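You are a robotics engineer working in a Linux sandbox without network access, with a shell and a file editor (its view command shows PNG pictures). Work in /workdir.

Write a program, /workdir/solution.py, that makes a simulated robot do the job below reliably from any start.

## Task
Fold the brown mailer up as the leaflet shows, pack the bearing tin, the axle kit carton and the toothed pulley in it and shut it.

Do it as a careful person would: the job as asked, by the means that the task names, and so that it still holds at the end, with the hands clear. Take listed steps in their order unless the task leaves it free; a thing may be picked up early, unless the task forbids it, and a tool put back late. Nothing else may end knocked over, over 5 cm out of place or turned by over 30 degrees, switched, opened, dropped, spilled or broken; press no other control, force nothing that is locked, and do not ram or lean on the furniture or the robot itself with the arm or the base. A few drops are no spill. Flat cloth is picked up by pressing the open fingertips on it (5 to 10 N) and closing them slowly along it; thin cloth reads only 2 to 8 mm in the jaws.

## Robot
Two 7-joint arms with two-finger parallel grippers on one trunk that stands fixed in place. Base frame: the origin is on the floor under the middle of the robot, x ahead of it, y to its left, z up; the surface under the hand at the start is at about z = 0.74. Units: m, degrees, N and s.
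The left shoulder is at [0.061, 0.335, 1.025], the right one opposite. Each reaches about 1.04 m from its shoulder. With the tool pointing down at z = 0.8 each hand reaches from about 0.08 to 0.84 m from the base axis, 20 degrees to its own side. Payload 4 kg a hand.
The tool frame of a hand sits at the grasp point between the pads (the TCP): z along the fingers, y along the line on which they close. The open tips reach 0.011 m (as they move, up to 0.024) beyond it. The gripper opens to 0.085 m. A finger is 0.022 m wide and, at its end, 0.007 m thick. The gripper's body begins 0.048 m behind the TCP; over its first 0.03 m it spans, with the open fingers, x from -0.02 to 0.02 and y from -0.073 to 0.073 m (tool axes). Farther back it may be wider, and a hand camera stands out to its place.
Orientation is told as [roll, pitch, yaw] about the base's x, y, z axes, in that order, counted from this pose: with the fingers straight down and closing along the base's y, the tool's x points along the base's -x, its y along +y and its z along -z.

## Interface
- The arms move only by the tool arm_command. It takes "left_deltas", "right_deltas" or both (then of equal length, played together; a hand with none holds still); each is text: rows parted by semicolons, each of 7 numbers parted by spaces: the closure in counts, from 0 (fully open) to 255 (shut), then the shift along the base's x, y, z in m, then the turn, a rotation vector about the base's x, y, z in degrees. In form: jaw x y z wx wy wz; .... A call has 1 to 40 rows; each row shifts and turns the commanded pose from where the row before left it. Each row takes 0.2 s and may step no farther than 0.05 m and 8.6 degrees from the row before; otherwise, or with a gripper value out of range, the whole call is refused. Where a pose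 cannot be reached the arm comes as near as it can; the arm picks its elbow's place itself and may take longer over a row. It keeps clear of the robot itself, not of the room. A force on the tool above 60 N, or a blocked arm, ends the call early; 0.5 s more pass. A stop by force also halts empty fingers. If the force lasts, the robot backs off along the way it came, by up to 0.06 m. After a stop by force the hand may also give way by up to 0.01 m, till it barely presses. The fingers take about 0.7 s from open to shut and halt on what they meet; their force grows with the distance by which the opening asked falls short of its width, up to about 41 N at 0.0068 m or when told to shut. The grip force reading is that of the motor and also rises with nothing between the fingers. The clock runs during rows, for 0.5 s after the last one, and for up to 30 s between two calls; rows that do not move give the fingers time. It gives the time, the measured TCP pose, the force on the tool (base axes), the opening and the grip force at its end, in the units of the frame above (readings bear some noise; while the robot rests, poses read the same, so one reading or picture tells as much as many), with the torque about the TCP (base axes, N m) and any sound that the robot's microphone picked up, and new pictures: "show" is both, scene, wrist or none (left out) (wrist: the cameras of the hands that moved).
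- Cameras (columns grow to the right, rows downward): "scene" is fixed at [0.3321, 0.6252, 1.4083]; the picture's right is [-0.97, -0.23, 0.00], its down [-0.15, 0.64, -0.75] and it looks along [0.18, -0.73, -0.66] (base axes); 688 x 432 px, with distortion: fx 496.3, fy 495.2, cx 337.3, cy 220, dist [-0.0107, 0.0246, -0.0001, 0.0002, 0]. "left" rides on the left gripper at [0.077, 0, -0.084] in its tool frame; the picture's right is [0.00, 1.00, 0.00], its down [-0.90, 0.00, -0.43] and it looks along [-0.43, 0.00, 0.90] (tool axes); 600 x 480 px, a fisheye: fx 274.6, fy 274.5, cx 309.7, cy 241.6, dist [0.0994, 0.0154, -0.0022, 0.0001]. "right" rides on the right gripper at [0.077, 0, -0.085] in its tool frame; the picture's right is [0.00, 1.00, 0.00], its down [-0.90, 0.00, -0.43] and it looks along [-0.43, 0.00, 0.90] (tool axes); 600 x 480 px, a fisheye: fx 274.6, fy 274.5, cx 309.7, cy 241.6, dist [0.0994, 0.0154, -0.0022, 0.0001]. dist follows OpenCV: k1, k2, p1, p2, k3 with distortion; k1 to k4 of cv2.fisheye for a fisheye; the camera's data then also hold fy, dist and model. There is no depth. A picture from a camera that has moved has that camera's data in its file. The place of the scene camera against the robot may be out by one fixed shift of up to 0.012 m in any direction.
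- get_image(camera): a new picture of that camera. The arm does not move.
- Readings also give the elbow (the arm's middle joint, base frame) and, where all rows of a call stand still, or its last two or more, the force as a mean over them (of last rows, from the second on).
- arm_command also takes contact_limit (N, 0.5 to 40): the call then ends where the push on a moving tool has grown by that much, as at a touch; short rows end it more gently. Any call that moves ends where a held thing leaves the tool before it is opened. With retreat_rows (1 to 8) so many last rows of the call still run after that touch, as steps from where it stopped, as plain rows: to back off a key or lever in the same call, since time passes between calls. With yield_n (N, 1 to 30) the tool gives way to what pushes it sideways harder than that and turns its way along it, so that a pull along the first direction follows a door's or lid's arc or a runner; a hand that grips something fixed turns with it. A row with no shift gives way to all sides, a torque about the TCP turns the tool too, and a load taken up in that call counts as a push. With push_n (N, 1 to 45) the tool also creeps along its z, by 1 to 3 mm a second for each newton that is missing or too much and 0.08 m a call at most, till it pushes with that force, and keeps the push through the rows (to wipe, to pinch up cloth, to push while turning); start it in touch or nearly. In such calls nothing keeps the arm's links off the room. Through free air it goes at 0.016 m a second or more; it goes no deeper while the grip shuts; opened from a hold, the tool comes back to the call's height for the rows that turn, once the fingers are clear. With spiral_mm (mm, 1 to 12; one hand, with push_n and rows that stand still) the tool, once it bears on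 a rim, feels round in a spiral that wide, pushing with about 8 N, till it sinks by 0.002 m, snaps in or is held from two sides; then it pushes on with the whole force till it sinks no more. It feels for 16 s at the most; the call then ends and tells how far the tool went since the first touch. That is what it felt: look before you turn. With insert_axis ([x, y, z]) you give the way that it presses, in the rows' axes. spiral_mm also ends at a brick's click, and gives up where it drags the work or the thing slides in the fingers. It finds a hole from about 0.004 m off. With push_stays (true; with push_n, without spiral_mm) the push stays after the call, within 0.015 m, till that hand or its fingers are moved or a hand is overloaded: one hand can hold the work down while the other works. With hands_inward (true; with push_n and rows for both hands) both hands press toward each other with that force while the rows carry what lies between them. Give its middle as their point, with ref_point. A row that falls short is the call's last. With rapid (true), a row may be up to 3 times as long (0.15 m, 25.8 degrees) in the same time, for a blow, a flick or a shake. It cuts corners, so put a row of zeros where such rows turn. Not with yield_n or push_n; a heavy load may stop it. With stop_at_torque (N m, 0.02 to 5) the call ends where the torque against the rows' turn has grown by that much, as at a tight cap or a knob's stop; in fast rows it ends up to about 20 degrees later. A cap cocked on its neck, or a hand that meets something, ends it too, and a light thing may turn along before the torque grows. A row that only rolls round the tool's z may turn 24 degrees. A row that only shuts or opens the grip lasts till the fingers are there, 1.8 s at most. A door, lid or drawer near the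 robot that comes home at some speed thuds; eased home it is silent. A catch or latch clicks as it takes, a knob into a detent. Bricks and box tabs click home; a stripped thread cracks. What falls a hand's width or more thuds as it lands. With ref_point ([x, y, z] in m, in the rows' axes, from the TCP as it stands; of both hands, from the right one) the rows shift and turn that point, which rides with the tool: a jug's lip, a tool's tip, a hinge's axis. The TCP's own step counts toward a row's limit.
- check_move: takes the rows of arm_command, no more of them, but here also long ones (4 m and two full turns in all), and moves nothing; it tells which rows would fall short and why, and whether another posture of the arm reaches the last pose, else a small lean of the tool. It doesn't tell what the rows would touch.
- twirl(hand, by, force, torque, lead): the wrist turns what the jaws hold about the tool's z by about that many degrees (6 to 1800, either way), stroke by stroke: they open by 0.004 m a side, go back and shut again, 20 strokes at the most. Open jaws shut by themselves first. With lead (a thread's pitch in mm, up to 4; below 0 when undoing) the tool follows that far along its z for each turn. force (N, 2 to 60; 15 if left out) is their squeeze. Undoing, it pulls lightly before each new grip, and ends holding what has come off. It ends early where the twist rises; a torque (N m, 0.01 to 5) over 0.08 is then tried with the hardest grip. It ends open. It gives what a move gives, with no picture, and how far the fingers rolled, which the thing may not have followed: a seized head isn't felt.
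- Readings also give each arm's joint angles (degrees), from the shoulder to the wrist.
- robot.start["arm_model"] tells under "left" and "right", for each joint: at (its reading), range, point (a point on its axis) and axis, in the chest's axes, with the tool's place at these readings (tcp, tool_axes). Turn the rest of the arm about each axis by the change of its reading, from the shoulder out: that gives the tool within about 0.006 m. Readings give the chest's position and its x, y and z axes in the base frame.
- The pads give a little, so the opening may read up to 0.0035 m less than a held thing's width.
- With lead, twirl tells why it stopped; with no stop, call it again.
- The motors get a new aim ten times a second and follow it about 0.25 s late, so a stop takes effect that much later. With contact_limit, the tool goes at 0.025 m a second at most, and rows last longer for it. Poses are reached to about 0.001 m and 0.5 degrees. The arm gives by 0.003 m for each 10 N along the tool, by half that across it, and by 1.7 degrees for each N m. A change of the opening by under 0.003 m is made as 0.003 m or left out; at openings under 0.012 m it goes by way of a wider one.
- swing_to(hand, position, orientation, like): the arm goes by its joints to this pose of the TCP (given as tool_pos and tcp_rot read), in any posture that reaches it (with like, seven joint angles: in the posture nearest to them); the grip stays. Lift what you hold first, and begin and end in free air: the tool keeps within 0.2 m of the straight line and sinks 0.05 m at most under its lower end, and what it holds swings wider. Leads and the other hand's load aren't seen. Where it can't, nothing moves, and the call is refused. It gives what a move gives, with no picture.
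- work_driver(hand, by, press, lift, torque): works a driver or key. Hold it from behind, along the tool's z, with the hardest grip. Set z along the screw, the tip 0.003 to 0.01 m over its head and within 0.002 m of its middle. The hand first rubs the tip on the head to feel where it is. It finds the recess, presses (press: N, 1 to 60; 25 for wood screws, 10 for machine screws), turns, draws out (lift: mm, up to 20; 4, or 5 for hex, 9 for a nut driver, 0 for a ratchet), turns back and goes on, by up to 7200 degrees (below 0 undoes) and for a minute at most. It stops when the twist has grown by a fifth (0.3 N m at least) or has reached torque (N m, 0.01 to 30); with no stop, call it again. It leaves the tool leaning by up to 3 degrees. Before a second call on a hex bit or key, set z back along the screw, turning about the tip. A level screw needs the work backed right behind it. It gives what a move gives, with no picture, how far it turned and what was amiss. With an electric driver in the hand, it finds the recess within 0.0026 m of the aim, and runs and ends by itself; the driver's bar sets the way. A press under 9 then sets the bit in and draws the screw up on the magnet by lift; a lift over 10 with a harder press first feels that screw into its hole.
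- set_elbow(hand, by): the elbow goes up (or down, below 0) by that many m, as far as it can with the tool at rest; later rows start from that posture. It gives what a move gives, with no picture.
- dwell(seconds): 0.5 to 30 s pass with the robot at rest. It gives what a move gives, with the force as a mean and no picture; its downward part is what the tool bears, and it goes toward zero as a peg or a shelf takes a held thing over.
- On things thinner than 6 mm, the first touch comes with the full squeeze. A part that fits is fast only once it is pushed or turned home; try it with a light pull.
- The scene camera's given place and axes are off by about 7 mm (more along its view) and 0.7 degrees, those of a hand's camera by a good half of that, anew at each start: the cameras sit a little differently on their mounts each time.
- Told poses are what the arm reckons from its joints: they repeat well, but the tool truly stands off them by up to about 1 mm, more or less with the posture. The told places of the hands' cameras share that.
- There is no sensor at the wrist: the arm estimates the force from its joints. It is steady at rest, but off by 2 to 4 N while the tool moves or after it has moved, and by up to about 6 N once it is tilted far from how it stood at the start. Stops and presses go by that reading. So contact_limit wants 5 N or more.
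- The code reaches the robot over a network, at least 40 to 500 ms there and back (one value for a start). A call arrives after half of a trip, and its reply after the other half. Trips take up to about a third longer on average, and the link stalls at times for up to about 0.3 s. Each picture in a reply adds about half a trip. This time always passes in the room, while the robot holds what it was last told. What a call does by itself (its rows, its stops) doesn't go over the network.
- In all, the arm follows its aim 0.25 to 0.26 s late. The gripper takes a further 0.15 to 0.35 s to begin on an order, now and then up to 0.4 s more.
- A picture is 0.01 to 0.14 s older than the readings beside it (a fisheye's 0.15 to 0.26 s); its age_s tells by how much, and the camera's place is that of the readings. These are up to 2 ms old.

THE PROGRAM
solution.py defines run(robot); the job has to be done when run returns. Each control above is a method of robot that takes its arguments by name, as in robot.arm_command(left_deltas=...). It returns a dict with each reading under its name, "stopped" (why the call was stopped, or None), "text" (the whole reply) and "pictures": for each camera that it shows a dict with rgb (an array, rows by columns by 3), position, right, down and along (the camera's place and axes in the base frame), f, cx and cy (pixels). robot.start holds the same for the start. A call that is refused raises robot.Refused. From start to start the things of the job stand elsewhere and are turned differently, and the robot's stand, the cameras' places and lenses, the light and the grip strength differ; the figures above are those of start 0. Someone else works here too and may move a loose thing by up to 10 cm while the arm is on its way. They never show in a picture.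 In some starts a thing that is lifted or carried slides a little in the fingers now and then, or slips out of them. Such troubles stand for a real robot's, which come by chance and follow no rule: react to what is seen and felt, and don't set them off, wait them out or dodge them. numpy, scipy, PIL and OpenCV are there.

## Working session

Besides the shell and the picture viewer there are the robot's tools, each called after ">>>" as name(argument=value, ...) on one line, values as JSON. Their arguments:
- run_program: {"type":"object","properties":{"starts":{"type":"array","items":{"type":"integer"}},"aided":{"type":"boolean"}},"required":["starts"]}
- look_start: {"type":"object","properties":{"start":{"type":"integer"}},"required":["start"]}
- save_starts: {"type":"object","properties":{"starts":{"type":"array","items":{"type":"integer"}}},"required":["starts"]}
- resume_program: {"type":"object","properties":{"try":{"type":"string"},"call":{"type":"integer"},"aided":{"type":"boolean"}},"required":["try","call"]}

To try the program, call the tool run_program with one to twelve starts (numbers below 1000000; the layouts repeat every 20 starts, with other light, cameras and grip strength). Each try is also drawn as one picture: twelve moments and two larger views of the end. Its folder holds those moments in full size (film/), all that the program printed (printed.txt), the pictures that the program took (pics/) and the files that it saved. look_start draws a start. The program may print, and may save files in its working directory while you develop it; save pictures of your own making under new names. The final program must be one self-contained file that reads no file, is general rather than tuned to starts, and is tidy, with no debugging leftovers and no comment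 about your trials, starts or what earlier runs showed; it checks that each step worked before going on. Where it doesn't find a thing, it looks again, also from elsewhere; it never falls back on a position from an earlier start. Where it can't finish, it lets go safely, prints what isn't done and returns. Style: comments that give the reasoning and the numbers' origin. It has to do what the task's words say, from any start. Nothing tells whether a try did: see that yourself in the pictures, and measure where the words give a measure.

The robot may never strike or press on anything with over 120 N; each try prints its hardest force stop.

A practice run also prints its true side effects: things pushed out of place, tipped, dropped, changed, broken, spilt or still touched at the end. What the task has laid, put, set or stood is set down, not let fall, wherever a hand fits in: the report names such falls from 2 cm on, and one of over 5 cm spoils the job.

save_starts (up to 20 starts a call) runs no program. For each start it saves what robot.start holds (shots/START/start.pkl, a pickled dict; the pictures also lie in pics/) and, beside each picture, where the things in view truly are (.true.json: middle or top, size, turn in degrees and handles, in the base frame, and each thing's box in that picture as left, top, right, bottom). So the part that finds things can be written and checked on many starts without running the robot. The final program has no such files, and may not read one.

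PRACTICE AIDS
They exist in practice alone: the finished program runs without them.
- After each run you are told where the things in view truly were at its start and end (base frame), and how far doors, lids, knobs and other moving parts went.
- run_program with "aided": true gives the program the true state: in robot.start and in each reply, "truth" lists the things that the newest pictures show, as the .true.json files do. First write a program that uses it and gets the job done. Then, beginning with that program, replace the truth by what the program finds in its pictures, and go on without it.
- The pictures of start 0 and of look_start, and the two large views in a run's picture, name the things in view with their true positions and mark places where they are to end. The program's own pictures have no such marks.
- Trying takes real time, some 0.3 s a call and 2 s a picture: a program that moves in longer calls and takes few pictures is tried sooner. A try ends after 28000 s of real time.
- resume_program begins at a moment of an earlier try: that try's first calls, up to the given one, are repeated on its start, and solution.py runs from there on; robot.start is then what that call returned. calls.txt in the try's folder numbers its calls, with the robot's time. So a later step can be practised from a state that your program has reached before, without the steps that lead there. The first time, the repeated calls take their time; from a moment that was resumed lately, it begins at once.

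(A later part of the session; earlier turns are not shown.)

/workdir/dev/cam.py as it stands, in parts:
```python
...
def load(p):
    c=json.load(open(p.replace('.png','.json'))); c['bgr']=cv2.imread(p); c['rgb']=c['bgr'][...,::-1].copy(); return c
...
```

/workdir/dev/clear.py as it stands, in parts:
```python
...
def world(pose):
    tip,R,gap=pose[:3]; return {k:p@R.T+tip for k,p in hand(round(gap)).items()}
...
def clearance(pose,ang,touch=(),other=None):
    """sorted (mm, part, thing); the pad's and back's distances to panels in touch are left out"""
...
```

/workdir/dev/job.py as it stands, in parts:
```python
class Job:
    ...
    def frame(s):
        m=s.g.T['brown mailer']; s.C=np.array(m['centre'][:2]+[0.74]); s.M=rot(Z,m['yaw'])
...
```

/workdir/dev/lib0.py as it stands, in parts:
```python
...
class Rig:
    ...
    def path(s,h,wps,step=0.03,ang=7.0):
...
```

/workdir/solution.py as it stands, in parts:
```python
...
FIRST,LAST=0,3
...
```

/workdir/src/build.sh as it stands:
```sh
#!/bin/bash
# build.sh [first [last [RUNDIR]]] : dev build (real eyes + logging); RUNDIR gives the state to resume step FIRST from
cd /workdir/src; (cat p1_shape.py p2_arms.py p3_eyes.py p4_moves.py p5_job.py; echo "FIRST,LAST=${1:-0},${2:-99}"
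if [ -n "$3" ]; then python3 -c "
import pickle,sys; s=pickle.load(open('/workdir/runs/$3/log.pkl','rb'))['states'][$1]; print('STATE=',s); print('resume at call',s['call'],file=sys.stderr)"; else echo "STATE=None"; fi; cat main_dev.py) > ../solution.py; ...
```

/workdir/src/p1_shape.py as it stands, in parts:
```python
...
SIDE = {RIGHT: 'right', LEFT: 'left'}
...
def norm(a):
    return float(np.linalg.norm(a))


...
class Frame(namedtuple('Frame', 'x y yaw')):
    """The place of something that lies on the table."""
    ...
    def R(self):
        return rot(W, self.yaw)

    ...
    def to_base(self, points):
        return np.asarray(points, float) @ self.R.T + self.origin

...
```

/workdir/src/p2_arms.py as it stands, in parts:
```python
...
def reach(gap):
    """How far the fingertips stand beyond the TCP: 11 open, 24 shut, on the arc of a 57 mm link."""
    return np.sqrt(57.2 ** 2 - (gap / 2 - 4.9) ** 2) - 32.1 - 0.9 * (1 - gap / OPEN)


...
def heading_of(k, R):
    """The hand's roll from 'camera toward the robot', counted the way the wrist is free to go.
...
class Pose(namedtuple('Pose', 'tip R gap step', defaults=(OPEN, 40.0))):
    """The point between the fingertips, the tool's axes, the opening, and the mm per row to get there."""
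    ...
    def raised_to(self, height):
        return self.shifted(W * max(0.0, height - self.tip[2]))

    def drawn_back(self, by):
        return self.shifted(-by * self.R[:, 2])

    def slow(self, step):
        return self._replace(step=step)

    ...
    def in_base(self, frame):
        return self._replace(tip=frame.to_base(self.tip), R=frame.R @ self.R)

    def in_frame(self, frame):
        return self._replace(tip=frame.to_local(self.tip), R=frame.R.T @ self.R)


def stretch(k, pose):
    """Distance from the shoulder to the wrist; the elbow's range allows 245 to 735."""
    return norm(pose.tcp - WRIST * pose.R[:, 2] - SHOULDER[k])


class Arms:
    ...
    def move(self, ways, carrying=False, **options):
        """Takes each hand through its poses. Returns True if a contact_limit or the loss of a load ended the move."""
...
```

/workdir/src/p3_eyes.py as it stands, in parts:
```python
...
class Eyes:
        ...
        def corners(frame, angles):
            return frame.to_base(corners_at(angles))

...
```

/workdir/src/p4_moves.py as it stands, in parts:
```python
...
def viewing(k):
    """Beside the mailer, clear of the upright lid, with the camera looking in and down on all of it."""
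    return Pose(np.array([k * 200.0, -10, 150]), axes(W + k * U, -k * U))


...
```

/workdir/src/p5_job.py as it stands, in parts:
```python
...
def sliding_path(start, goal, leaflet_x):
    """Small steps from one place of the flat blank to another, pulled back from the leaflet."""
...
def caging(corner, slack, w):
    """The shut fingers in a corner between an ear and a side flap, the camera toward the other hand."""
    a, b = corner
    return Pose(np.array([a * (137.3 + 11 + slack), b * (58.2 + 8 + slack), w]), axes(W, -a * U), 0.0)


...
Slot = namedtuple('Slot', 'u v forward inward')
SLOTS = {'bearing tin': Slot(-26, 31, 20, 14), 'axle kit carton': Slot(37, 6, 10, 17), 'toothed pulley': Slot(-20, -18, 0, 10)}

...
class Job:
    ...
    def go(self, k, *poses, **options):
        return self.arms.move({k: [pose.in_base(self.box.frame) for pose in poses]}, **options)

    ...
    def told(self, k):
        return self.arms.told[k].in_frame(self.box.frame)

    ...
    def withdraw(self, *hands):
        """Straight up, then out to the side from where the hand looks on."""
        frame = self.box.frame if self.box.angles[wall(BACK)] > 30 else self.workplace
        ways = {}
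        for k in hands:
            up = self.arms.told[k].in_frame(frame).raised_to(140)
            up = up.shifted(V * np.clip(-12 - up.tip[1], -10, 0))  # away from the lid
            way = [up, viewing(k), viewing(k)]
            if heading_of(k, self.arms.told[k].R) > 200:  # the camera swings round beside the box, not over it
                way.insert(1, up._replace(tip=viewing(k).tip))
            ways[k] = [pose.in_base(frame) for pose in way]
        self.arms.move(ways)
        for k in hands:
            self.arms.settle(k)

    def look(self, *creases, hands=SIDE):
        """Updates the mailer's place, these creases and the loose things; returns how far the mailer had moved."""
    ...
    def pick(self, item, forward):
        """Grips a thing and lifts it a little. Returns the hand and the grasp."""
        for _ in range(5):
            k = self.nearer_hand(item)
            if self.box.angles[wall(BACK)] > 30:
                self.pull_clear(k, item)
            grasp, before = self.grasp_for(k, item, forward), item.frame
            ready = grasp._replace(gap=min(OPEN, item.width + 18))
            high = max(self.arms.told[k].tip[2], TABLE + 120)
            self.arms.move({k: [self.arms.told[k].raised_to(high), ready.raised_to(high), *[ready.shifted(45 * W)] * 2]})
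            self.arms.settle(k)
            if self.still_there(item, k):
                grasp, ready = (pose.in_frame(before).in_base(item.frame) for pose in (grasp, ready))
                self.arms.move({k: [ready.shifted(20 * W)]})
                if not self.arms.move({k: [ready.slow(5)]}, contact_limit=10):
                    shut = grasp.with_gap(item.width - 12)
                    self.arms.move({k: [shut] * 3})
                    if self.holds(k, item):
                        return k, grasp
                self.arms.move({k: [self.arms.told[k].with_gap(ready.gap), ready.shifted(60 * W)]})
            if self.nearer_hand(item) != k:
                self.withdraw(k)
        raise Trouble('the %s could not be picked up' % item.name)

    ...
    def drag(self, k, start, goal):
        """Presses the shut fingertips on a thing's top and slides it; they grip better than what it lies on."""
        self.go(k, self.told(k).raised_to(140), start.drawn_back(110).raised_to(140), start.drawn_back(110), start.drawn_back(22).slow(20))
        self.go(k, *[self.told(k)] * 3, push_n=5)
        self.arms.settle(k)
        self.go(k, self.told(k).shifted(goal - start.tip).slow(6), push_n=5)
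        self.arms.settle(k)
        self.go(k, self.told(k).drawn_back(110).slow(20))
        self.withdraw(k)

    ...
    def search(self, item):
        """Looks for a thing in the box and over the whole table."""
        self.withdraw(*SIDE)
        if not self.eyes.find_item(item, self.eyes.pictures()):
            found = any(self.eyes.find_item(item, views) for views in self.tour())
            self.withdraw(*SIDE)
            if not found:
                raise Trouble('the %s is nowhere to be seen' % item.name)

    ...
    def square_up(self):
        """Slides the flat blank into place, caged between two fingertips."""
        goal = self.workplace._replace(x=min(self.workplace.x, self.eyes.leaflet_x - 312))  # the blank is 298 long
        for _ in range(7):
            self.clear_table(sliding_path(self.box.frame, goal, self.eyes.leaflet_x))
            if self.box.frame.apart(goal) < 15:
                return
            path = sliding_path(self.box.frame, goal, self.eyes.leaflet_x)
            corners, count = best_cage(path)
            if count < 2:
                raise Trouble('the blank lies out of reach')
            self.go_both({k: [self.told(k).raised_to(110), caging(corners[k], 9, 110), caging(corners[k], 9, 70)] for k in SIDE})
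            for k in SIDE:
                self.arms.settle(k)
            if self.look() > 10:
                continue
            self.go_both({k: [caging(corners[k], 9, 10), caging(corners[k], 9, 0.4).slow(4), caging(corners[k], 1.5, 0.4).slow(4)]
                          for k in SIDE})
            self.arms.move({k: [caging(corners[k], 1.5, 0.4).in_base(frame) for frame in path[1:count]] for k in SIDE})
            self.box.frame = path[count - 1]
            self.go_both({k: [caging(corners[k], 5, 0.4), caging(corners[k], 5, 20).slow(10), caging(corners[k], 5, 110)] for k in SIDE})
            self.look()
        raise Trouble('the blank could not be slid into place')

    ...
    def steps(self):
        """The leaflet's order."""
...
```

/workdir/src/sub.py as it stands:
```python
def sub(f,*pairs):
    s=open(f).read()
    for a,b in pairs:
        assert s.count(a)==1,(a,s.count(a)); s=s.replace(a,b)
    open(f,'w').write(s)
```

```bash
cd /workdir/src; cat > dry.py <<'E'
"""dry run on a mock robot with mock eyes: dry.py START FIRST LAST"""
import sys,pickle,json,types; sys.path[:0]=['/workdir/dev']
import numpy as np, clear as C
from scipy.spatial.transform import Rotation as Rot
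from scipy.spatial import cKDTree
S=types.ModuleType('S'); exec(compile(''.join(open('/workdir/src/'+f).read() for f in('p1_shape.py','p2_arms.py','p3_eyes.py','p4_moves.py','p5_job.py')),'sol','exec'),S.__dict__)
short=lambda k:''.join(w[0] for w in k.split()).upper() if ' ' in k else k
N=int(sys.argv[1]); first=int(sys.argv[2]); last=int(sys.argv[3]); T={}
for c in ('scene','left','right'): T.update({x['name']:x for x in json.load(open(f'/workdir/shots/{N}/pics/000_{c}.true.json'))['things']})
tf=lambda n:S.Frame(1000*T[n]['centre'][0],1000*T[n]['centre'][1],T[n]['yaw'])
class Eyes:
    def __init__(s,robot,box): s.box=box; s.table_edge=240; s.leaflet_x=760; s.n=0
    def pictures(s,hands=S.SIDE): m.t+=1.2*len(hands); return list(hands)
    def survey(s,v): s.box.frame=tf('brown mailer'); return True
    def find_item(s,i,v,floor=0):
        if floor: sl=S.SLOTS[i.name]; s.n+=1; d=OFF if s.n%2 else(0,0); i.frame=S.Frame(*s.box.frame.to_base([sl.u+d[0],sl.v+d[1],0])[:2],0)
        i.frame=i.frame or tf(i.name); return True
    def spot_item(s,i,v,floor=0): return s.box.frame.origin
    def follow_mailer(s,v,c): return True
    def peek(s): pass
OFF=eval(sys.argv[4]) if len(sys.argv)>4 else (0,0)
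S.Eyes=Eyes
class Mock:
    def __init__(s):
        s.start=pickle.load(open(f'/workdir/shots/{N}/start.pkl','rb')); s.t=0
        s.p={h:np.array(s.start[h+'_tool_pos']) for h in ('left','right')}; s.R={h:Rot.from_euler('xyz',s.start[h+'_tcp_rot'],degrees=True).as_matrix()@S.STRAIGHT_DOWN for h in s.p}; s.g={h:85. for h in s.p}
    def pose(s,h): return S.Pose(1000*s.p[h]+s.R[h][:,2]*S.reach(s.g[h]),s.R[h],s.g[h])
    def read(s):
        r={'stopped':None,'text':'heard: click','time_s':s.t}
        for h in s.p: r.update({h+'_tool_pos':s.p[h],h+'_tcp_rot':Rot.from_matrix(s.R[h]@S.STRAIGHT_DOWN).as_euler('xyz',degrees=True),h+'_finger_gap':s.g[h]/1000,h+'_wrist_force':[0,0,0],h+'_joint angles':[]})
        return r
    def dwell(s,seconds): s.t+=seconds; return s.read()
    def swing_to(s,hand,position,orientation,like): s.p[hand]=np.array(position); s.R[hand]=Rot.from_euler('xyz',orientation,degrees=True).as_matrix()@S.STRAIGHT_DOWN; return s.read()
    def arm_command(s,left_deltas=None,right_deltas=None,**kw):
        f=sys._getframe(1); st=[]
        while f.f_code.co_name!='<module>':
            if f.f_code.co_name not in('move','go','go_both','<lambda>','attempt'): st.append(f.f_code.co_name)
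            f=f.f_back
        rows={h:[list(map(float,r.split())) for r in d.split(';')] for h,d in (('left',left_deltas),('right',right_deltas)) if d}
        n=len(next(iter(rows.values()))); worst={}; s.t+=.2*n+.8
        def note(key,val,txt):
            if key not in worst or val<worst[key][0]: worst[key]=(val,txt)
        for i in range(n):
            for h,v in rows.items():
                r=v[i]; assert np.linalg.norm(r[1:4])<=.05 and np.linalg.norm(r[4:])<=8.6,r
                s.p[h]=s.p[h]+r[1:4]; s.R[h]=Rot.from_rotvec(np.radians(r[4:])).as_matrix()@s.R[h]; s.g[h]=min(85,85.2*(1-r[0]/255))
            F=job.box.frame or S.Frame(2000,0,0); P={h:s.pose(h).in_frame(F) for h in s.p}
            for h in rows:
                k=1 if h=='right' else -1; d=S.stretch(k,s.pose(h)); hd=S.heading_of(k,s.R[h])
                if d<260 or d>705: note(h[0]+' stretch',d,'%.0f'%d)
                if hd<-15 or hd>290: note(h[0]+' heading',hd,'%.0f'%hd)
                if P[h].tip[2]<330 and st[0]!='square_up':
                    for d,part,thing in C.clearance(P[h],job.box.angles):
                        if d<7 and (part not in('pad','back') or st[0] in('put_in','drag','withdraw','lies_inside') and thing!='table'): note(h[0]+' '+short(thing),d,'%.0f/%s@%d'%(d,part,i))
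            if np.linalg.norm(P['left'].tip-P['right'].tip)<450:
                d=cKDTree(np.vstack(list(C.world(P['left']).values()))).query(np.vstack(list(C.world(P['right']).values()))[::3])[0].min()
                if d<30: note('HANDS',d,'%.0f@%d'%(d,i))
        if worst: print('  ','<'.join(st[:2]),n,' '.join(k+'='+v[1] for k,v in worst.items()))
        r=s.read()
        if st[:2]==['withdraw','take_ear']: r['right_finger_gap']=.0032
        if st[0] in('take_front_wall','fold_wing'):
            for h in rows: r[h+'_finger_gap']=max(r[h+'_finger_gap'],.0032 if st[0][0]=='t' else .0052)
        if st[0] in('pick','park','put_in'):
            for h in rows: r[h+'_finger_gap']+=.009*(s.g[h]<45)
        return r
m=Mock(); job=S.Job(m)
for i,(name,step) in enumerate(job.steps()):
    if i==first>1:
        job.box.frame=job.workplace
        for it,p in zip(job.items,((420,370,0),(430,-400,0),(540,-370,0))): it.frame=S.Frame(*p)
        A=job.box.angles
        if first>=4: A.update({'back wall':84,'front wall':86})
        if first>=6: A.update({n:95 for n in S.PANELS if 'ear' in n}); A.update({'back wall':86,'front wall':72})
        if first>=8: A.update({n:90 for n in S.PANELS if 'ear' in n or 'wall' in n}); A['lid']=2
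    if i==0 or first<=i<=last: print('==',name); step()
print('time',m.t)
E
python3 dry.py 10 8 10 "(20,-10)"; for n in 8 19 4 3; do python3 dry.py $n 0 1; done
```

```text
== find the things
== pack the bearing tin
   put_in<pack 17 l base=3/pad@16 l lid=0/box@16 l FW=5/cam@16
   put_in<pack 7 l lid=0/box@0 l base=4/pad@0 l FW=5/cam@0
   withdraw<put_in 18 l TF=5/link@9
bearing tin lies at -6.0 21.0
   drag<pack 4 r lid=6/box@3
bearing tin lies at -26.0 31.0
== pack the axle kit carton
   put_in<pack 17 r base=4/pad@16 r lid=7/box@16
   put_in<pack 7 r base=3/pad@0 r lid=7/box@0 r RIW=7/link@0 r RWT=7/link@0
   withdraw<put_in 17 r TF=-1/link@8
axle kit carton lies at 57.0 -4.0
   drag<pack 4 l lid=7/box@3
axle kit carton lies at 37.0 6.0
== pack the toothed pulley
   put_in<pack 17 r base=3/pad@16
   put_in<pack 8 r base=4/pad@0
   withdraw<put_in 15 r TF=-1/box@3
toothed pulley lies at 0.0 -28.0
   drag<pack 20 r TF=0/box@10
   drag<pack 6 r TF=4/box@3
   withdraw<drag 15 r TF=-1/box@2
toothed pulley lies at -20.0 -18.0
time 183.4
== find the things
== lay the blank square
time 57.0
== find the things
== lay the blank square
   square_up 26 HANDS=1@8
time 78.2
== find the things
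== lay the blank square
time 75.80000000000003
== find the things
== lay the blank square
time 73.20000000000002
```

```bash
cd /workdir/src; python3 - <<'E'
from sub import sub
sub('p5_job.py',
('''            way = [up, viewing(k), viewing(k)]
            if heading_of(k, self.arms.told[k].R) > 200:  # the camera swings round beside the box, not over it
                way.insert(1, up._replace(tip=viewing(k).tip))
            ways[k] = [pose.in_base(frame) for pose in way]
''','''            out = up._replace(tip=np.array([k * max(170, k * up.tip[0]), -20, up.tip[2]]))  # it turns beside the box only
            ways[k] = [pose.in_base(frame) for pose in (up, out, viewing(k), viewing(k))]
'''),
("Slot(-26, 31, 20, 14)","Slot(-26, 29, 20, 14)"),
("self.go(k, self.told(k).raised_to(140), start.drawn_back(110).raised_to(140), start.drawn_back(110), start.drawn_back(22).slow(20))",
 "self.withdraw(k)\n        self.go(k, viewing(k)._replace(R=start.R), start.drawn_back(110), start.drawn_back(22).slow(20))"),
('''caging(corners[k], 5, 110)] for k in SIDE})
            self.look()''','''caging(corners[k], 5, 60)] for k in SIDE})
            self.withdraw(*SIDE)
            self.look()'''),
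('''            path = sliding_path(self.box.frame, goal, self.eyes.leaflet_x)
            corners, count''','''            self.withdraw(*SIDE)
            path = sliding_path(self.box.frame, goal, self.eyes.leaflet_x)
            corners, count'''),
('''        ways = {}
        for k in hands:
            up = self.arms.told[k].in_frame(frame).raised_to(140)
''','''        ways = {}
        for k in hands:
            if norm(self.arms.told[k].tip - viewing(k).in_base(frame).tip) < 8:
                continue
            up = self.arms.told[k].in_frame(frame).raised_to(140)
'''),
('''        self.arms.move(ways)
        for k in hands:
''','''        if ways:
            self.arms.move(ways)
        for k in ways:
'''))
E
python3 dry.py 10 2 11 "(20,-10)" | cut -c1-150; for n in $(seq 0 19); do (python3 dry.py $n 0 1 2>&1| grep -v == | tail -5 | tr '\n' ' '; echo " <$n") & done; wait
```

```text
== find the things
== raise the back wall
edge -3.2 [ 0.   -0.   -3.19] [0 0 0]
   take_ear<raise_wall 8 HANDS=21@2
== raise the front wall
edge -3.2 [ 0.    0.   -3.18] [0 0 0]
   take_ear<raise_wall 8 HANDS=16@2
== fold the right ears in
   fold_ear<fold_ears 24 r lid=4/box@23 r RLW=4/box@23
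   fold_ear<fold_ears 16 r lid=4/box@0 r RLW=4/box@0
   fold_ear<fold_ears 24 r RFE=4/foll@0
== fold the left ears in
   fold_ear<fold_ears 17 l LFE=2/foll@16
   true_back_wall<fold_ears 28 l LLW=-2/foll@24
nudge [-0.   -0.    0.01] [0 0 0]
   true_back_wall<fold_ears 6 l LLW=5/foll@2
== roll the right side wall in
   pinch_side<roll_side 2 HANDS=23@0
   pinch_side<roll_side 2 HANDS=28@0
   pinch_side<roll_side 2 r RBE=-2/link@0 r RFE=-1/foll@0
pinch 0.0
   roll_side 3 l FW=-1/foll@0
side 0.0 3.005820358706103  click click click click click click click click click
== roll the left side wall in
   pinch_side<roll_side 2 HANDS=23@0
   pinch_side<roll_side 2 HANDS=28@0
   pinch_side<roll_side 2 l LBE=-2/link@0 l LFE=-1/foll@0
pinch 0.0
   roll_side 3 r FW=-1/foll@0
side 0.0 3.0018316684782462  click click click click click click click click click
== pack the bearing tin
   put_in<pack 17 l base=3/pad@16 l FW=5/cam@16
   put_in<pack 7 l base=4/pad@0 l FW=5/cam@0
bearing tin lies at -6.0 19.0
bearing tin lies at -26.0 29.0
== pack the axle kit carton
   put_in<pack 17 r base=4/pad@16
   put_in<pack 7 r base=3/pad@0 r RIW=7/link@0 r RWT=7/link@0
axle kit carton lies at 57.0 -4.0
axle kit carton lies at 37.0 6.0
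== pack the toothed pulley
   put_in<pack 17 r base=3/pad@16
   put_in<pack 8 r base=4/pad@0
toothed pulley lies at 0.0 -28.0
toothed pulley lies at -20.0 -18.0
== shut the lid
   fold_wing<shut 24 l LLW=-1/palm@22
   fold_wing<shut 8 l LLW=-1/palm@2
wing gap 5.2
   fold_wing<shut 24 r RLW=-1/palm@22
   fold_wing<shut 8 r RLW=-1/palm@2
   shut 15 r RLW=-1/palm@0
   close_lid<shut 30 r TF=-2/foll@22
   close_lid<shut 6 r TF=-2/box@5
   close_lid<shut 11 l LOW=6/foll@0 l LWT=6/foll@0
   close_lid<shut 8 r TF=-2/foll@7 r lid=-2/link@7
   close_lid<shut 5 r TF=-2/foll@0 r lid=-2/link@0
lid [ 10.   -34.01  80.24] [0 0 0]  click click click click click
time 720.9999999999997
time 61.800000000000004  <6
time 61.4  <0
time 61.800000000000004  <9
time 62.6  <11
time 66.4  <8
time 78.2  <16
time 79.60000000000002  <3
time 77.60000000000004  <10
time 84.00000000000001  <5
time 82.20000000000002  <2
time 85.20000000000002  <12
time 87.80000000000001  <19
time 85.40000000000002  <4
time 87.40000000000003  <14
time 79.00000000000001  <13
time 94.20000000000003  <18
time 92.40000000000003  <1
time 95.40000000000005  <17
time 101.60000000000002  <7
time 100.40000000000003  <15
```

```bash
cd /workdir/src; ./build.sh
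```

```text
(no output)
```

>>> run_program(starts=[8,19,4,3], aided=true)

```text
start 8: the program ran to its end; ended at 484 s after 172 calls; force stops 0; side effects: none; picture: runs/030_start8/film.png
truly, at the start (base frame, m): brown mailer middle [0.401, -0.146, 0.741], turned -42.0 degrees; bearing tin middle [0.325, 0.238, 0.748], turned -79.0 degrees; brown mailer inside top [0.404, -0.143, 0.743], turned -42.0 degrees; axle kit carton middle [0.325, -0.444, 0.748], turned -83.0 degrees; toothed pulley middle [0.426, -0.4, 0.748], turned -69.0 degrees; brown mailer left back ear middle [0.379, -0.006, 0.741], turned to 0.0 degrees (shut 90.0, open 0.0); brown mailer left outer wall middle [0.309, -0.064, 0.741], turned to -0.0 degrees (shut 90.0, open 0.0); brown mailer left wall top middle [0.281, -0.038, 0.741], turned to 0.0 degrees (shut 90.0, open 0.0); brown mailer back wall middle [0.462, -0.078, 0.741], turned to -0.0 degrees (shut 90.0, open 0.0); brown mailer left lid wing middle [0.445, 0.057, 0.741], turned to 0.0 degrees (shut 90.0, open 0.0); brown mailer left inner wall middle [0.253, -0.014, 0.741], turned to 0.0 degrees (shut 90.0, open 0.0); brown mailer lid middle [0.521, -0.011, 0.741], turned to -0.0 degrees (shut 90.0, open 0.0); brown mailer left front ear middle [0.259, -0.139, 0.741], turned to -0.0 degrees (shut 90.0, open 0.0); brown mailer front wall middle [0.34, -0.213, 0.741], turned to 0.0 degrees (shut 90.0, open 0.0); brown mailer right back ear middle [0.543, -0.153, 0.741], turned to 0.0 degrees (shut 90.0, open 0.0); brown mailer tuck flap middle [0.579, 0.052, 0.741], turned to -0.0 degrees (shut 90.0, open 0.0)
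truly, at the end (base frame, m): brown mailer middle [0.442, -0.001, 0.741], turned -91.0 degrees; bearing tin middle [0.36, 0.339, 0.748], turned -79.0 degrees; brown mailer inside top [0.446, -0.001, 0.743], turned -91.0 degrees; axle kit carton middle [0.325, -0.444, 0.748], turned -83.0 degrees; toothed pulley middle [0.426, -0.4, 0.748], turned -69.0 degrees; brown mailer right wall top middle [0.441, -0.133, 0.798], turned to 42.5 degrees (shut 90.0, open 0.0); brown mailer right inner wall middle [0.441, -0.101, 0.815], turned to 63.2 degrees (shut 90.0, open 0.0); brown mailer right lid wing middle [0.516, -0.104, 0.864], turned to 0.2 degrees (shut 90.0, open 0.0); brown mailer left lid wing middle [0.519, 0.101, 0.864], turned to 0.1 degrees (shut 90.0, open 0.0); brown mailer left inner wall middle [0.445, 0.198, 0.743], turned to 0.4 degrees (shut 90.0, open 0.0); brown mailer right outer wall middle [0.441, -0.111, 0.768], turned to 50.3 degrees (shut 90.0, open 0.0); brown mailer left wall top middle [0.444, 0.16, 0.742], turned to 0.8 degrees (shut 90.0, open 0.0); brown mailer right front ear middle [0.408, -0.085, 0.776], turned to 89.4 degrees (shut 90.0, open 0.0); brown mailer right back ear middle [0.478, -0.084, 0.778], turned to 93.9 degrees (shut 90.0, open 0.0); brown mailer left front ear middle [0.41, 0.081, 0.776], turned to 98.5 degrees (shut 90.0, open 0.0); brown mailer left outer wall middle [0.444, 0.122, 0.742], turned to 0.4 degrees (shut 90.0, open 0.0)
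truly, parts that move: brown mailer left back ear turns from 90 (shut) to 0 (open) degrees: 0 at the start, -18.3 to 163.6 on the way, 97 at the end; brown mailer left outer wall turns from 90 (shut) to 0 (open) degrees: -0 at the start, -2.4 to 7.1 on the way, 0.4 at the end; brown mailer left wall top turns from 90 (shut) to 0 (open) degrees: 0 at the start, -0.3 to 0.9 on the way, 0.8 at the end; brown mailer back wall turns from 90 (shut) to 0 (open) degrees: -0 at the start, -0 to 144.3 on the way, 81.2 at the end; brown mailer left lid wing turns from 90 (shut) to 0 (open) degrees: 0 at the start, 0 to 0.1 on the way, 0.1 at the end; brown mailer left inner wall turns from 90 (shut) to 0 (open) degrees: 0 at the start, 0 to 1.1 on the way, 0.4 at the end; brown mailer lid turns from 90 (shut) to 0 (open) degrees: -0 at the start, -0 to 0.1 on the way, -0 at the end; brown mailer left front ear turns from 90 (shut) to 0 (open) degrees: -0 at the start, -17.5 to 165.7 on the way, 98.5 at the end
00 -69)
== 1 lay the blank square t=38 call=12
#14 still_there<pick bear (325 240 89) true (325 238 -79)
#20 still_there<park bear (359 341 87) true (360 339 -79)
#24 square_up 1% (401 -145 -42) err 0.2 1.5 0.3 
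#30 square_up 1% (342 1 -89) err 0.8 0.7 0.2 
== 2 raise the back wall t=78 call=30
#32 raise_wall 1% (342 1 -89) err 1.0 0.6 0.2 
#35 hold_down<take_ear 0% (342 1 -89) err 0.6 0.8 0.3 
#39 take_ear<raise_wall 0% (342 -0 -89) err -0.1 0.8 0.3 
edge 0.0 [5.9 0.5 0.7] [ 1.  -8.1  0.5]
  #45 STOP withdraw<take_ear stopped in row 3 (left hand): the held thing left the tool; the commanded pose is now the measured one
#54 raise_wall 0% (342 -1 -88) err 0.3 0.1 -0.4 BW=89/88 LBE=-8
#59 raise_wall 1% (442 1 -91) err 0.2 0.1 -0.0 BW=85
== 3 raise the front wall t=158 call=59
#62 raise_wall 0% (442 1 -91) err 0.2 0.0 -0.1 LBE=-7/-7
#65 hold_down<take_ear 0% (442 1 -91) err -0.2 0.3 0.0 BW=85/85
#69 take_ear<raise_wall 2% (442 1 -91) err 0.2 0.7 0.1 
edge -0.4 [ 5.4 -0.6  0.5] [ 1.3 -7.9  4.7]
  #75 STOP withdraw<take_ear stopped in row 3 (left hand): the held thing left the tool; the commanded pose is now the measured one
#84 raise_wall 0% (443 1 -91) err 0.2 0.8 0.1 BW=82 FW=88/88 LFE=-8/-7
#89 raise_wall 0% (440 -1 -90) err 1.0 -0.1 0.6 
== 4 fold the right ears in t=242 call=89
#92 hold_down<fold_ears 0% (440 -1 -90) err 1.1 0.4 0.6 
#96 fold_ears 0% (440 -1 -90) err 0.0 0.1 -0.4 
#103 fold_ear<fold_ears 0% (440 -1 -90) err 0.0 0.5 -0.4 BW=63 RBE=92/95
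#105 fold_ears 0% (440 -1 -90) err -0.0 0.5 -0.4 
#112 fold_ear<fold_ears 0% (441 -2 -90) err 0.5 0.2 -0.3 FW=70 RFE=95/98
== 5 fold the left ears in t=323 call=113
#116 hold_down<fold_ears 0% (441 -2 -90) err 0.7 -0.1 -0.3 
#120 fold_ears 1% (442 -1 -90) err 0.6 -0.0 -0.3 
#127 fold_ear<fold_ears 1% (442 0 -90) err 0.7 0.2 -0.2 LBE=95/97
#129 fold_ears 1% (442 0 -90) err 0.7 0.1 -0.2 
#136 fold_ear<fold_ears 1% (443 1 -91) err 0.7 0.5 0.5 LFE=95/99
nudge [-0.6  0.4  0. ] [-1.3 -3.1  6.7]
#142 true_back_wall<fold_ears 0% (443 1 -90) err 0.7 0.7 0.5 BW=85
== 6 roll the right side wall in t=421 call=143
#145 roll_side 0% (443 0 -91) err 0.5 0.2 0.4 
#148 take_front_wall<roll_side 0% (443 0 -91) err 0.8 0.1 0.4 FW=70/70
pinch 9.2
side 9.2 -0.6367196668232395 
#169 roll_side 4% (443 -0 -91) err 0.7 0.8 0.3 BW=81 FW=87 RFE=90/89 ROW=90/50 RWT=90/42 RIW=90/63
TROUBLE the tabs of the right side wall did not click home [[-57.4, 58.9, -73.4, 114.5, 15.8, 39.9, 76.8], [13.4, 37.9, 41.0, 118.1, 115.4, -79.3, -22.4]]

start 19: the program ran to its end; ended at 491 s after 190 calls; force stops 0; side effects: none; picture: runs/030_start19/film.png
truly, at the start (base frame, m): brown mailer middle [0.47, -0.15, 0.741], turned 42.0 degrees; bearing tin middle [0.448, 0.204, 0.748], turned -69.0 degrees; brown mailer inside top [0.467, -0.147, 0.743], turned 42.0 degrees; axle kit carton middle [0.411, -0.405, 0.748], turned -150.0 degrees; toothed pulley middle [0.521, -0.416, 0.748], turned -103.0 degrees; brown mailer lid middle [0.35, -0.015, 0.741], turned to -0.0 degrees (shut 90.0, open 0.0); brown mailer right lid wing middle [0.427, 0.053, 0.741], turned to 0.0 degrees (shut 90.0, open 0.0); brown mailer tuck flap middle [0.293, 0.049, 0.741], turned to -0.0 degrees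 (shut 90.0, open 0.0); brown mailer back wall middle [0.409, -0.081, 0.741], turned to -0.0 degrees (shut 90.0, open 0.0); brown mailer right back ear middle [0.493, -0.009, 0.741], turned to 0.0 degrees (shut 90.0, open 0.0); brown mailer left lid wing middle [0.273, -0.083, 0.741], turned to 0.0 degrees (shut 90.0, open 0.0); brown mailer left back ear middle [0.328, -0.156, 0.741], turned to 0.0 degrees (shut 90.0, open 0.0); brown mailer right outer wall middle [0.562, -0.068, 0.741], turned to -0.0 degrees (shut 90.0, open 0.0); brown mailer right wall top middle [0.59, -0.043, 0.741], turned to 0.0 degrees (shut 90.0, open 0.0); brown mailer left front ear middle [0.447, -0.29, 0.741], turned to -0.0 degrees (shut 90.0, open 0.0); brown mailer right inner wall middle [0.618, -0.018, 0.741], turned to 0.0 degrees (shut 90.0, open 0.0)
truly, at the end (base frame, m): brown mailer middle [0.476, 0.001, 0.741], turned -91.0 degrees; bearing tin middle [0.44, 0.339, 0.748], turned -69.0 degrees; brown mailer inside top [0.48, 0.001, 0.743], turned -91.0 degrees; axle kit carton middle [0.411, -0.405, 0.748], turned -150.0 degrees; toothed pulley middle [0.521, -0.416, 0.748], turned -103.0 degrees; brown mailer right wall top middle [0.473, -0.131, 0.798], turned to 42.5 degrees (shut 90.0, open 0.0); brown mailer right inner wall middle [0.474, -0.1, 0.816], turned to 62.6 degrees (shut 90.0, open 0.0); brown mailer left lid wing middle [0.561, 0.102, 0.862], turned to 0.1 degrees (shut 90.0, open 0.0); brown mailer right lid wing middle [0.557, -0.103, 0.862], turned to 0.2 degrees (shut 90.0, open 0.0); brown mailer left inner wall middle [0.48, 0.199, 0.743], turned to 0.4 degrees (shut 90.0, open 0.0); brown mailer right outer wall middle [0.473, -0.109, 0.768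], turned to 50.4 degrees (shut 90.0, open 0.0); brown mailer left wall top middle [0.479, 0.162, 0.742], turned to 0.4 degrees (shut 90.0, open 0.0); brown mailer right front ear middle [0.441, -0.083, 0.776], turned to 89.4 degrees (shut 90.0, open 0.0); brown mailer right back ear middle [0.513, -0.084, 0.779], turned to 92.3 degrees (shut 90.0, open 0.0); brown mailer left front ear middle [0.444, 0.083, 0.776], turned to 98.9 degrees (shut 90.0, open 0.0); brown mailer left outer wall middle [0.478, 0.124, 0.742], turned to 0.3 degrees (shut 90.0, open 0.0)
truly, parts that move: brown mailer lid turns from 90 (shut) to 0 (open) degrees: -0 at the start, -0.1 to 0.1 on the way, -0.1 at the end; brown mailer right lid wing turns from 90 (shut) to 0 (open) degrees: 0 at the start, 0 to 0.3 on the way, 0.2 at the end; brown mailer tuck flap turns from 90 (shut) to 0 (open) degrees: -0 at the start, -0 to -0 on the way, -0 at the end; brown mailer back wall turns from 90 (shut) to 0 (open) degrees: -0 at the start, -0.1 to 144.8 on the way, 77.4 at the end; brown mailer right back ear turns from 90 (shut) to 0 (open) degrees: 0 at the start, -25.2 to 156.7 on the way, 92.3 at the end; brown mailer left lid wing turns from 90 (shut) to 0 (open) degrees: 0 at the start, 0 to 0.2 on the way, 0.1 at the end; brown mailer left back ear turns from 90 (shut) to 0 (open) degrees: 0 at the start, -19.5 to 164.1 on the way, 97.8 at the end; brown mailer right outer wall turns from 90 (shut) to 0 (open) degrees: -0 at the start, -0 to 90.9 on the way, 50.4 at the end
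.1 -0.7 
#48 square_up 0% (463 -0 -89) err -1.1 -0.4 0.2 
== 2 raise the back wall t=114 call=48
#50 raise_wall 0% (463 -0 -89) err -1.0 -0.4 0.3 
#53 hold_down<take_ear 1% (463 0 -89) err -1.2 0.3 0.2 
#57 take_ear<raise_wall 1% (465 -3 -89) err -0.3 0.2 0.2 
edge -0.6 [6.2 0.5 0.3] [-0.4 -8.6  3.9]
  #63 STOP withdraw<take_ear stopped in row 3 (left hand): the held thing left the tool; the commanded pose is now the measured one
  #71 STOP withdraw<raise_wall stopped in row 3 (left hand): the held thing left the tool; the commanded pose is now the measured one
#73 raise_wall 0% (464 -2 -89) err -1.0 -0.7 -0.4 TILT1 BW=87/88 LBE=-8
#78 raise_wall 0% (469 -0 -89) err -0.9 -0.3 -0.1 LBE=-8/-8
== 3 raise the front wall t=186 call=78
#80 raise_wall 0% (469 -0 -89) err -0.8 -0.3 -0.1 
#83 hold_down<take_ear 1% (469 0 -89) err -1.0 0.2 -0.1 BW=85/85
#87 take_ear<raise_wall 1% (470 -1 -89) err 0.1 -0.1 -0.1 FW=45/0
edge -0.4 [5.6 0.4 0. ] [  1.6 -11.    6.6]
  #93 STOP withdraw<take_ear stopped in row 3 (left hand): the held thing left the tool; the commanded pose is now the measured one
#102 raise_wall 0% (471 -3 -90) err -1.3 -1.7 -0.4 TILT1 BW=82 FW=88/88 LFE=-8/-8
#107 raise_wall 0% (472 -0 -91) err -0.9 -0.0 -0.1 
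== 4 fold the right ears in t=263 call=107
#110 hold_down<fold_ears 0% (472 -0 -91) err -0.9 -0.3 -0.1 
#114 fold_ears 0% (472 -1 -91) err -0.7 0.3 0.0 
#121 fold_ear<fold_ears 0% (472 -1 -91) err -0.5 0.6 -0.0 BW=64 RBE=94/93
#123 fold_ears 0% (472 -1 -91) err -0.5 0.6 -0.0 
#130 fold_ear<fold_ears 0% (473 -2 -91) err -0.7 0.1 0.1 FW=69 RFE=95/98
== 5 fold the left ears in t=340 call=131
#134 hold_down<fold_ears 0% (474 -1 -91) err -0.5 0.6 0.2 
#138 fold_ears 0% (474 -0 -91) err -0.6 0.7 0.1 
#145 fold_ear<fold_ears 0% (474 1 -91) err -1.1 0.5 0.3 LBE=96
#147 fold_ears 1% (474 1 -91) err -1.0 0.5 0.2 
#154 fold_ear<fold_ears 0% (475 1 -91) err -0.8 1.0 0.1 LFE=95/99
nudge [0.4 0.8 0.2] [ 1.9 -1.1 -1.5]
#160 true_back_wall<fold_ears 0% (475 1 -91) err -0.9 1.1 0.1 BW=86
== 6 roll the right side wall in t=433 call=161
#163 roll_side 0% (475 1 -91) err -1.2 0.6 -0.0 
#166 take_front_wall<roll_side 1% (475 1 -91) err -0.5 0.6 -0.1 FW=70/70 LBE=96/98
pinch 9.2
side 9.2 0.050150576710791483 
#187 roll_side 3% (475 1 -91) err -1.0 0.2 -0.1 BW=77 FW=87 RBE=90/92 RFE=90/89 ROW=90/50 RWT=90/42 RIW=90/63
TROUBLE the tabs of the right side wall did not click home [[-52.5, 56.0, -66.0, 108.3, 5.9, 41.8, 87.3], [16.2, 41.3, 44.9, 113.4, 112.5, -83.2, -24.5]]

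start 4: the program ran to its end; ended at 375 s after 133 calls; force stops 1, the hardest at 60 N; side effects: spares mailer right inner is still touched; picture: runs/030_start4/film.png
truly, at the start (base frame, m): brown mailer middle [0.435, 0.016, 0.741], turned -5.0 degrees; bearing tin middle [0.354, 0.375, 0.748], turned -66.0 degrees; brown mailer inside top [0.435, 0.02, 0.743], turned -5.0 degrees; axle kit carton middle [0.318, -0.217, 0.748], turned 109.0 degrees; toothed pulley middle [0.406, -0.261, 0.748], turned -117.0 degrees; brown mailer right lid wing middle [0.552, 0.187, 0.741], turned to 0.0 degrees (shut 90.0, open 0.0); brown mailer lid middle [0.45, 0.196, 0.741], turned to -0.0 degrees (shut 90.0, open 0.0); brown mailer right back ear middle [0.552, 0.096, 0.741], turned to 0.0 degrees (shut 90.0, open 0.0); brown mailer back wall middle [0.442, 0.107, 0.741], turned to -0.0 degrees (shut 90.0, open 0.0); brown mailer tuck flap middle [0.456, 0.281, 0.741], turned to -0.0 degrees (shut 90.0, open 0.0); brown mailer left lid wing middle [0.347, 0.204, 0.741], turned to 0.0 degrees (shut 90.0, open 0.0); brown mailer right outer wall middle [0.558, 0.006, 0.741], turned to -0.0 degrees (shut 90.0, open 0.0); brown mailer right front ear middle [0.538, -0.083, 0.741], turned to -0.0 degrees (shut 90.0, open 0.0); brown mailer left back ear middle [0.333, 0.114, 0.741], turned to 0.0 degrees (shut 90.0, open 0.0); brown mailer right wall top middle [0.595, 0.003, 0.741], turned to 0.0 degrees (shut 90.0, open 0.0); brown mailer front wall middle [0.428, -0.075, 0.741], turned to 0.0 degrees (shut 90.0, open 0.0)
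truly, at the end (base frame, m): brown mailer middle [0.465, -0.001, 0.742], turned -90.0 degrees; bearing tin middle [0.354, 0.375, 0.748], turned -66.0 degrees; brown mailer inside top [0.469, -0.001, 0.743], turned -90.0 degrees; axle kit carton middle [0.361, -0.46, 0.748], turned 109.0 degrees; toothed pulley middle [0.401, -0.36, 0.748], turned -116.0 degrees; brown mailer right inner wall middle [0.464, -0.199, 0.741], turned to 0.1 degrees (shut 90.0, open 0.0); brown mailer right wall top middle [0.464, -0.162, 0.741], turned to -0.1 degrees (shut 90.0, open 0.0); brown mailer left back ear middle [0.539, 0.108, 0.77], turned to -7.7 degrees (shut 90.0, open 0.0); brown mailer right outer wall middle [0.464, -0.124, 0.742], turned to 0.0 degrees (shut 90.0, open 0.0); brown mailer left lid wing middle [0.573, 0.101, 0.854], turned to 0.1 degrees (shut 90.0, open 0.0); brown mailer left wall top middle [0.465, 0.16, 0.742], turned to -0.2 degrees (shut 90.0, open 0.0); brown mailer left outer wall middle [0.465, 0.122, 0.742], turned to 0.0 degrees (shut 90.0, open 0.0); brown mailer left inner wall middle [0.465, 0.197, 0.742], turned to 0.2 degrees (shut 90.0, open 0.0); brown mailer right back ear middle [0.512, -0.084, 0.782], turned to 95.2 degrees (shut 90.0, open 0.0); brown mailer right front ear middle [0.42, -0.082, 0.781], turned to 98.4 degrees (shut 90.0, open 0.0); brown mailer back wall middle [0.536, -0.002, 0.773], turned to 65.2 degrees (shut 90.0, open 0.0)
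truly, parts that move: brown mailer right lid wing turns from 90 (shut) to 0 (open) degrees: 0 at the start, 0 to 0.3 on the way, 0.2 at the end; brown mailer lid turns from 90 (shut) to 0 (open) degrees: -0 at the start, -0 to 0.1 on the way, 0.1 at the end; brown mailer right back ear turns from 90 (shut) to 0 (open) degrees: 0 at the start, -25.7 to 159.6 on the way, 95.2 at the end; brown mailer back wall turns from 90 (shut) to 0 (open) degrees: -0 at the start, -0 to 144.5 on the way, 65.2 at the end; brown mailer tuck flap turns from 90 (shut) to 0 (open) degrees: -0 at the start, -0 to -0 on the way, -0 at the end; brown mailer left lid wing turns from 90 (shut) to 0 (open) degrees: 0 at the start, 0 to 0.1 on the way, 0.1 at the end; brown mailer right outer wall turns from 90 (shut) to 0 (open) degrees: -0 at the start, -0 to 0.6 on the way, 0 at the end; brown mailer right front ear turns from 90 (shut) to 0 (open) degrees: -0 at the start, -26.1 to 164.4 on the way, 98.4 at the end
y the blank square t=31 call=12
#14 still_there<pick toot (407 -260 -72) true (406 -261 -117)
#20 still_there<park toot (402 -358 -70) true (401 -360 -116)
#22 still_there<pick axle (319 -216 109) true (318 -217 109)
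#28 still_there<park axle (361 -459 109) true (361 -460 109)
#32 square_up 1% (435 17 -5) err 0.4 0.6 0.5 
#38 square_up 0% (386 0 -89) err 0.2 0.5 -0.1 
== 2 raise the back wall t=95 call=38
#40 raise_wall 0% (386 1 -89) err 0.3 0.5 -0.1 
#43 hold_down<take_ear 0% (386 1 -89) err 0.3 0.7 -0.1 
#47 take_ear<raise_wall 0% (387 -0 -89) err -0.5 0.5 -0.0 
edge -0.1 [6.6 0.2 0.3] [ 0.6 -9.2  3.4]
  #53 STOP withdraw<take_ear stopped in row 2 (left hand): the held thing left the tool; the commanded pose is now the measured one
#62 raise_wall 0% (387 1 -89) err -0.5 0.1 -0.2 TILT1 BW=88/88 LBE=-8
#67 raise_wall 1% (463 1 -91) err 0.4 0.5 0.1 BW=85
== 3 raise the front wall t=180 call=67
#70 raise_wall 0% (463 1 -91) err 0.3 0.6 0.2 LBE=-8/-8
#73 hold_down<take_ear 0% (464 1 -91) err 0.6 0.9 0.1 BW=85/85
#77 take_ear<raise_wall 1% (465 -1 -91) err 0.5 -0.0 0.3 
edge -0.3 [5.9 1.  0.1] [ 0.8 -8.3  4.6]
  #83 STOP withdraw<take_ear stopped in row 3 (left hand): the held thing left the tool; the commanded pose is now the measured one
  #91 STOP withdraw<raise_wall stopped in row 3 (left hand): the held thing left the tool; the commanded pose is now the measured one
#93 raise_wall 0% (466 -0 -91) err 0.4 0.6 0.1 TILT1 BW=82 FW=88/88 LFE=-8/-8
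#98 raise_wall 0% (463 -0 -90) err -0.1 0.6 -0.4 
== 4 fold the right ears in t=270 call=98
#101 hold_down<fold_ears 0% (463 0 -90) err -0.1 1.1 -0.4 
#105 fold_ears 0% (463 -0 -90) err 0.3 0.6 -0.4 
#112 fold_ear<fold_ears 0% (464 -1 -90) err 0.5 1.2 -0.3 BW=65 RBE=94
#114 fold_ears 0% (464 -1 -90) err 0.5 1.1 -0.3 
#121 fold_ear<fold_ears 0% (464 -1 -90) err 0.2 1.0 -0.2 FW=70 RBE=94/95 RFE=92/98
== 5 fold the left ears in t=358 call=122
#125 hold_down<fold_ears 0% (464 -2 -90) err 0.3 0.2 -0.2 
#129 fold_ears 0% (465 -1 -90) err -0.2 0.4 -0.2 
  #130 STOP fold_ear<fold_ears stopped in row 18 (left hand): the force on the tool passed its limit at 60 N (the readings are from after the stop); the commanded pose is now the measured one
TROUBLE a move ended early: stopped in row 18 (left hand): the force on the tool passed its limit at 60 N (the readings are from after the stop); the commanded pose is now the measured one [[-35.7, 101.9, -86.3, 67.7, 35.5, 71.6, 172.0], [-36.3, 58.6, -50.2, 113.7, 30.6, 25.1, 64.8]]

start 3: the program ran to its end; ended at 169 s after 84 calls; force stops 1, the hardest at 60 N; side effects: spares mailer front is still touched; spares mailer right front ear is still touched; picture: runs/030_start3/film.png
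truly, at the start (base frame, m): brown mailer middle [0.493, 0.085, 0.741], turned -62.0 degrees; bearing tin middle [0.465, 0.377, 0.748], turned -74.0 degrees; brown mailer inside top [0.496, 0.087, 0.743], turned -62.0 degrees; axle kit carton middle [0.469, -0.22, 0.748], turned -49.0 degrees; toothed pulley middle [0.568, -0.25, 0.748], turned -108.0 degrees; brown mailer right inner wall middle [0.587, -0.089, 0.741], turned to 0.0 degrees (shut 90.0, open 0.0); brown mailer right front ear middle [0.467, -0.055, 0.741], turned to -0.0 degrees (shut 90.0, open 0.0); brown mailer right wall top middle [0.57, -0.057, 0.741], turned to 0.0 degrees (shut 90.0, open 0.0); brown mailer right outer wall middle [0.551, -0.023, 0.741], turned to -0.0 degrees (shut 90.0, open 0.0); brown mailer left outer wall middle [0.434, 0.193, 0.741], turned to -0.0 degrees (shut 90.0, open 0.0); brown mailer left wall top middle [0.416, 0.226, 0.741], turned to 0.0 degrees (shut 90.0, open 0.0); brown mailer right back ear middle [0.624, 0.031, 0.741], turned to 0.0 degrees (shut 90.0, open 0.0); brown mailer left front ear middle [0.362, 0.139, 0.741], turned to -0.0 degrees (shut 90.0, open 0.0); brown mailer front wall middle [0.413, 0.041, 0.741], turned to 0.0 degrees (shut 90.0, open 0.0); brown mailer left inner wall middle [0.398, 0.259, 0.741], turned to 0.0 degrees (shut 90.0, open 0.0); brown mailer left back ear middle [0.519, 0.224, 0.741], turned to 0.0 degrees (shut 90.0, open 0.0)
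truly, at the end (base frame, m): brown mailer middle [0.469, 0.0, 0.741], turned -90.0 degrees; bearing tin middle [0.465, 0.377, 0.748], turned -74.0 degrees; brown mailer inside top [0.473, 0.0, 0.743], turned -90.0 degrees; axle kit carton middle [0.44, -0.38, 0.748], turned -49.0 degrees; toothed pulley middle [0.56, -0.36, 0.748], turned -107.0 degrees; brown mailer right front ear middle [0.38, -0.093, 0.765], turned to 71.8 degrees (shut 90.0, open 0.0); brown mailer front wall middle [0.379, 0.0, 0.741], turned to 0.0 degrees (shut 90.0, open 0.0); brown mailer left front ear middle [0.38, 0.11, 0.742], turned to 1.2 degrees (shut 90.0, open 0.0); brown mailer right outer wall middle [0.469, -0.123, 0.742], turned to 0.0 degrees (shut 90.0, open 0.0); brown mailer left outer wall middle [0.47, 0.123, 0.742], turned to 0.5 degrees (shut 90.0, open 0.0); brown mailer right wall top middle [0.469, -0.161, 0.742], turned to 0.0 degrees (shut 90.0, open 0.0); brown mailer left wall top middle [0.47, 0.161, 0.742], turned to 0.5 degrees (shut 90.0, open 0.0); brown mailer back wall middle [0.53, 0.0, 0.776], turned to 83.4 degrees (shut 90.0, open 0.0); brown mailer right back ear middle [0.53, -0.11, 0.774], turned to -0.5 degrees (shut 90.0, open 0.0); brown mailer right inner wall middle [0.469, -0.198, 0.742], turned to -0.0 degrees (shut 90.0, open 0.0); brown mailer left back ear middle [0.533, 0.11, 0.774], turned to -7.7 degrees (shut 90.0, open 0.0)
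truly, parts that move: brown mailer right inner wall turns from 90 (shut) to 0 (open) degrees: 0 at the start, 0 to 0 on the way, -0 at the end; brown mailer right front ear turns from 90 (shut) to 0 (open) degrees: -0 at the start, -0 to 72 on the way, 71.8 at the end; brown mailer right wall top turns from 90 (shut) to 0 (open) degrees: 0 at the start, 0 to 0 on the way, 0 at the end; brown mailer right outer wall turns from 90 (shut) to 0 (open) degrees: -0 at the start, -0 to 0.1 on the way, 0 at the end; brown mailer left outer wall turns from 90 (shut) to 0 (open) degrees: -0 at the start, -0.7 to 0.5 on the way, 0.5 at the end; brown mailer left wall top turns from 90 (shut) to 0 (open) degrees: 0 at the start, -0.3 to 0.5 on the way, 0.5 at the end; brown mailer right back ear turns from 90 (shut) to 0 (open) degrees: 0 at the start, -25 to 88.2 on the way, -0.5 at the end; brown mailer left front ear turns from 90 (shut) to 0 (open) degrees: -0 at the start, -0 to 1.3 on the way, 1.2 at the end
== 0 find the things t=0 call=0
survey True 344.0 820.0 [0.  1.5 0.  0.  0.2 0. ] [-1.6  0.  -6.4 -0.3  0.   0.4] [ 0.8  2.  -0.2  0.1 -0.2  0.3]
#11 survey<survey  (493 85 -62) err 0.2 0.2 0.4 
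#11 survey bear (466 380 53) true (465 377 -74)
#11 survey axle (470 -221 131) true (469 -220 -49)
#11 survey toot (567 -250 -101) true (568 -250 -108)
== 1 lay the blank square t=25 call=12
#14 still_there<pick toot (569 -249 -52) true (568 -250 -108)
#20 still_there<park toot (561 -359 -53) true (560 -360 -107)
#22 still_there<pick axle (470 -219 131) true (469 -220 -49)
#28 still_there<park axle (441 -379 131) true (440 -380 -49)
#32 square_up 0% (493 85 -61) err 0.1 -0.4 0.6 
#38 square_up 0% (470 3 -89) err 0.4 0.1 0.1 
== 2 raise the back wall t=72 call=38
#40 raise_wall 0% (470 3 -89) err 0.3 0.2 0.1 
#43 hold_down<take_ear 0% (470 3 -89) err 0.1 0.1 0.1 
#47 take_ear<raise_wall 0% (471 1 -89) err -0.1 -0.0 0.2 
edge -0.2 [5.2 0.4 0.4] [-0.2 -8.5  1.9]
  #53 STOP withdraw<take_ear stopped in row 3 (left hand): the held thing left the tool; the commanded pose is now the measured one
#62 raise_wall 0% (472 2 -89) err 0.4 -0.0 0.0 BW=88/88 LBE=-8
#67 raise_wall 0% (469 -0 -90) err 0.2 -0.2 -0.3 BW=85 LBE=-8/-8
== 3 raise the front wall t=143 call=67
#70 raise_wall 0% (469 -0 -90) err 0.1 -0.0 -0.3 
#73 hold_down<take_ear 0% (469 0 -90) err 0.1 0.3 -0.4 BW=85/85
#77 take_ear<raise_wall 1% (469 -1 -90) err 0.3 0.2 -0.2 
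edge -0.3 [5.2 1.3 0.4] [-0.1 -9.6  2.8]
  #81 STOP lift_flap<take_ear stopped in row 18 (right hand): the force on the tool passed its limit at 60 N (the readings are from after the stop); the commanded pose is now the measured one
TROUBLE a move ended early: stopped in row 18 (right hand): the force on the tool passed its limit at 60 N (the readings are from after the stop); the commanded pose is now the measured one [[1.2, 45.7, -32.6, 123.1, -17.3, 5.5, 84.4], [-14.4, 44.1, -55.5, 121.9, 45.9, 26.5, 110.1]]
```

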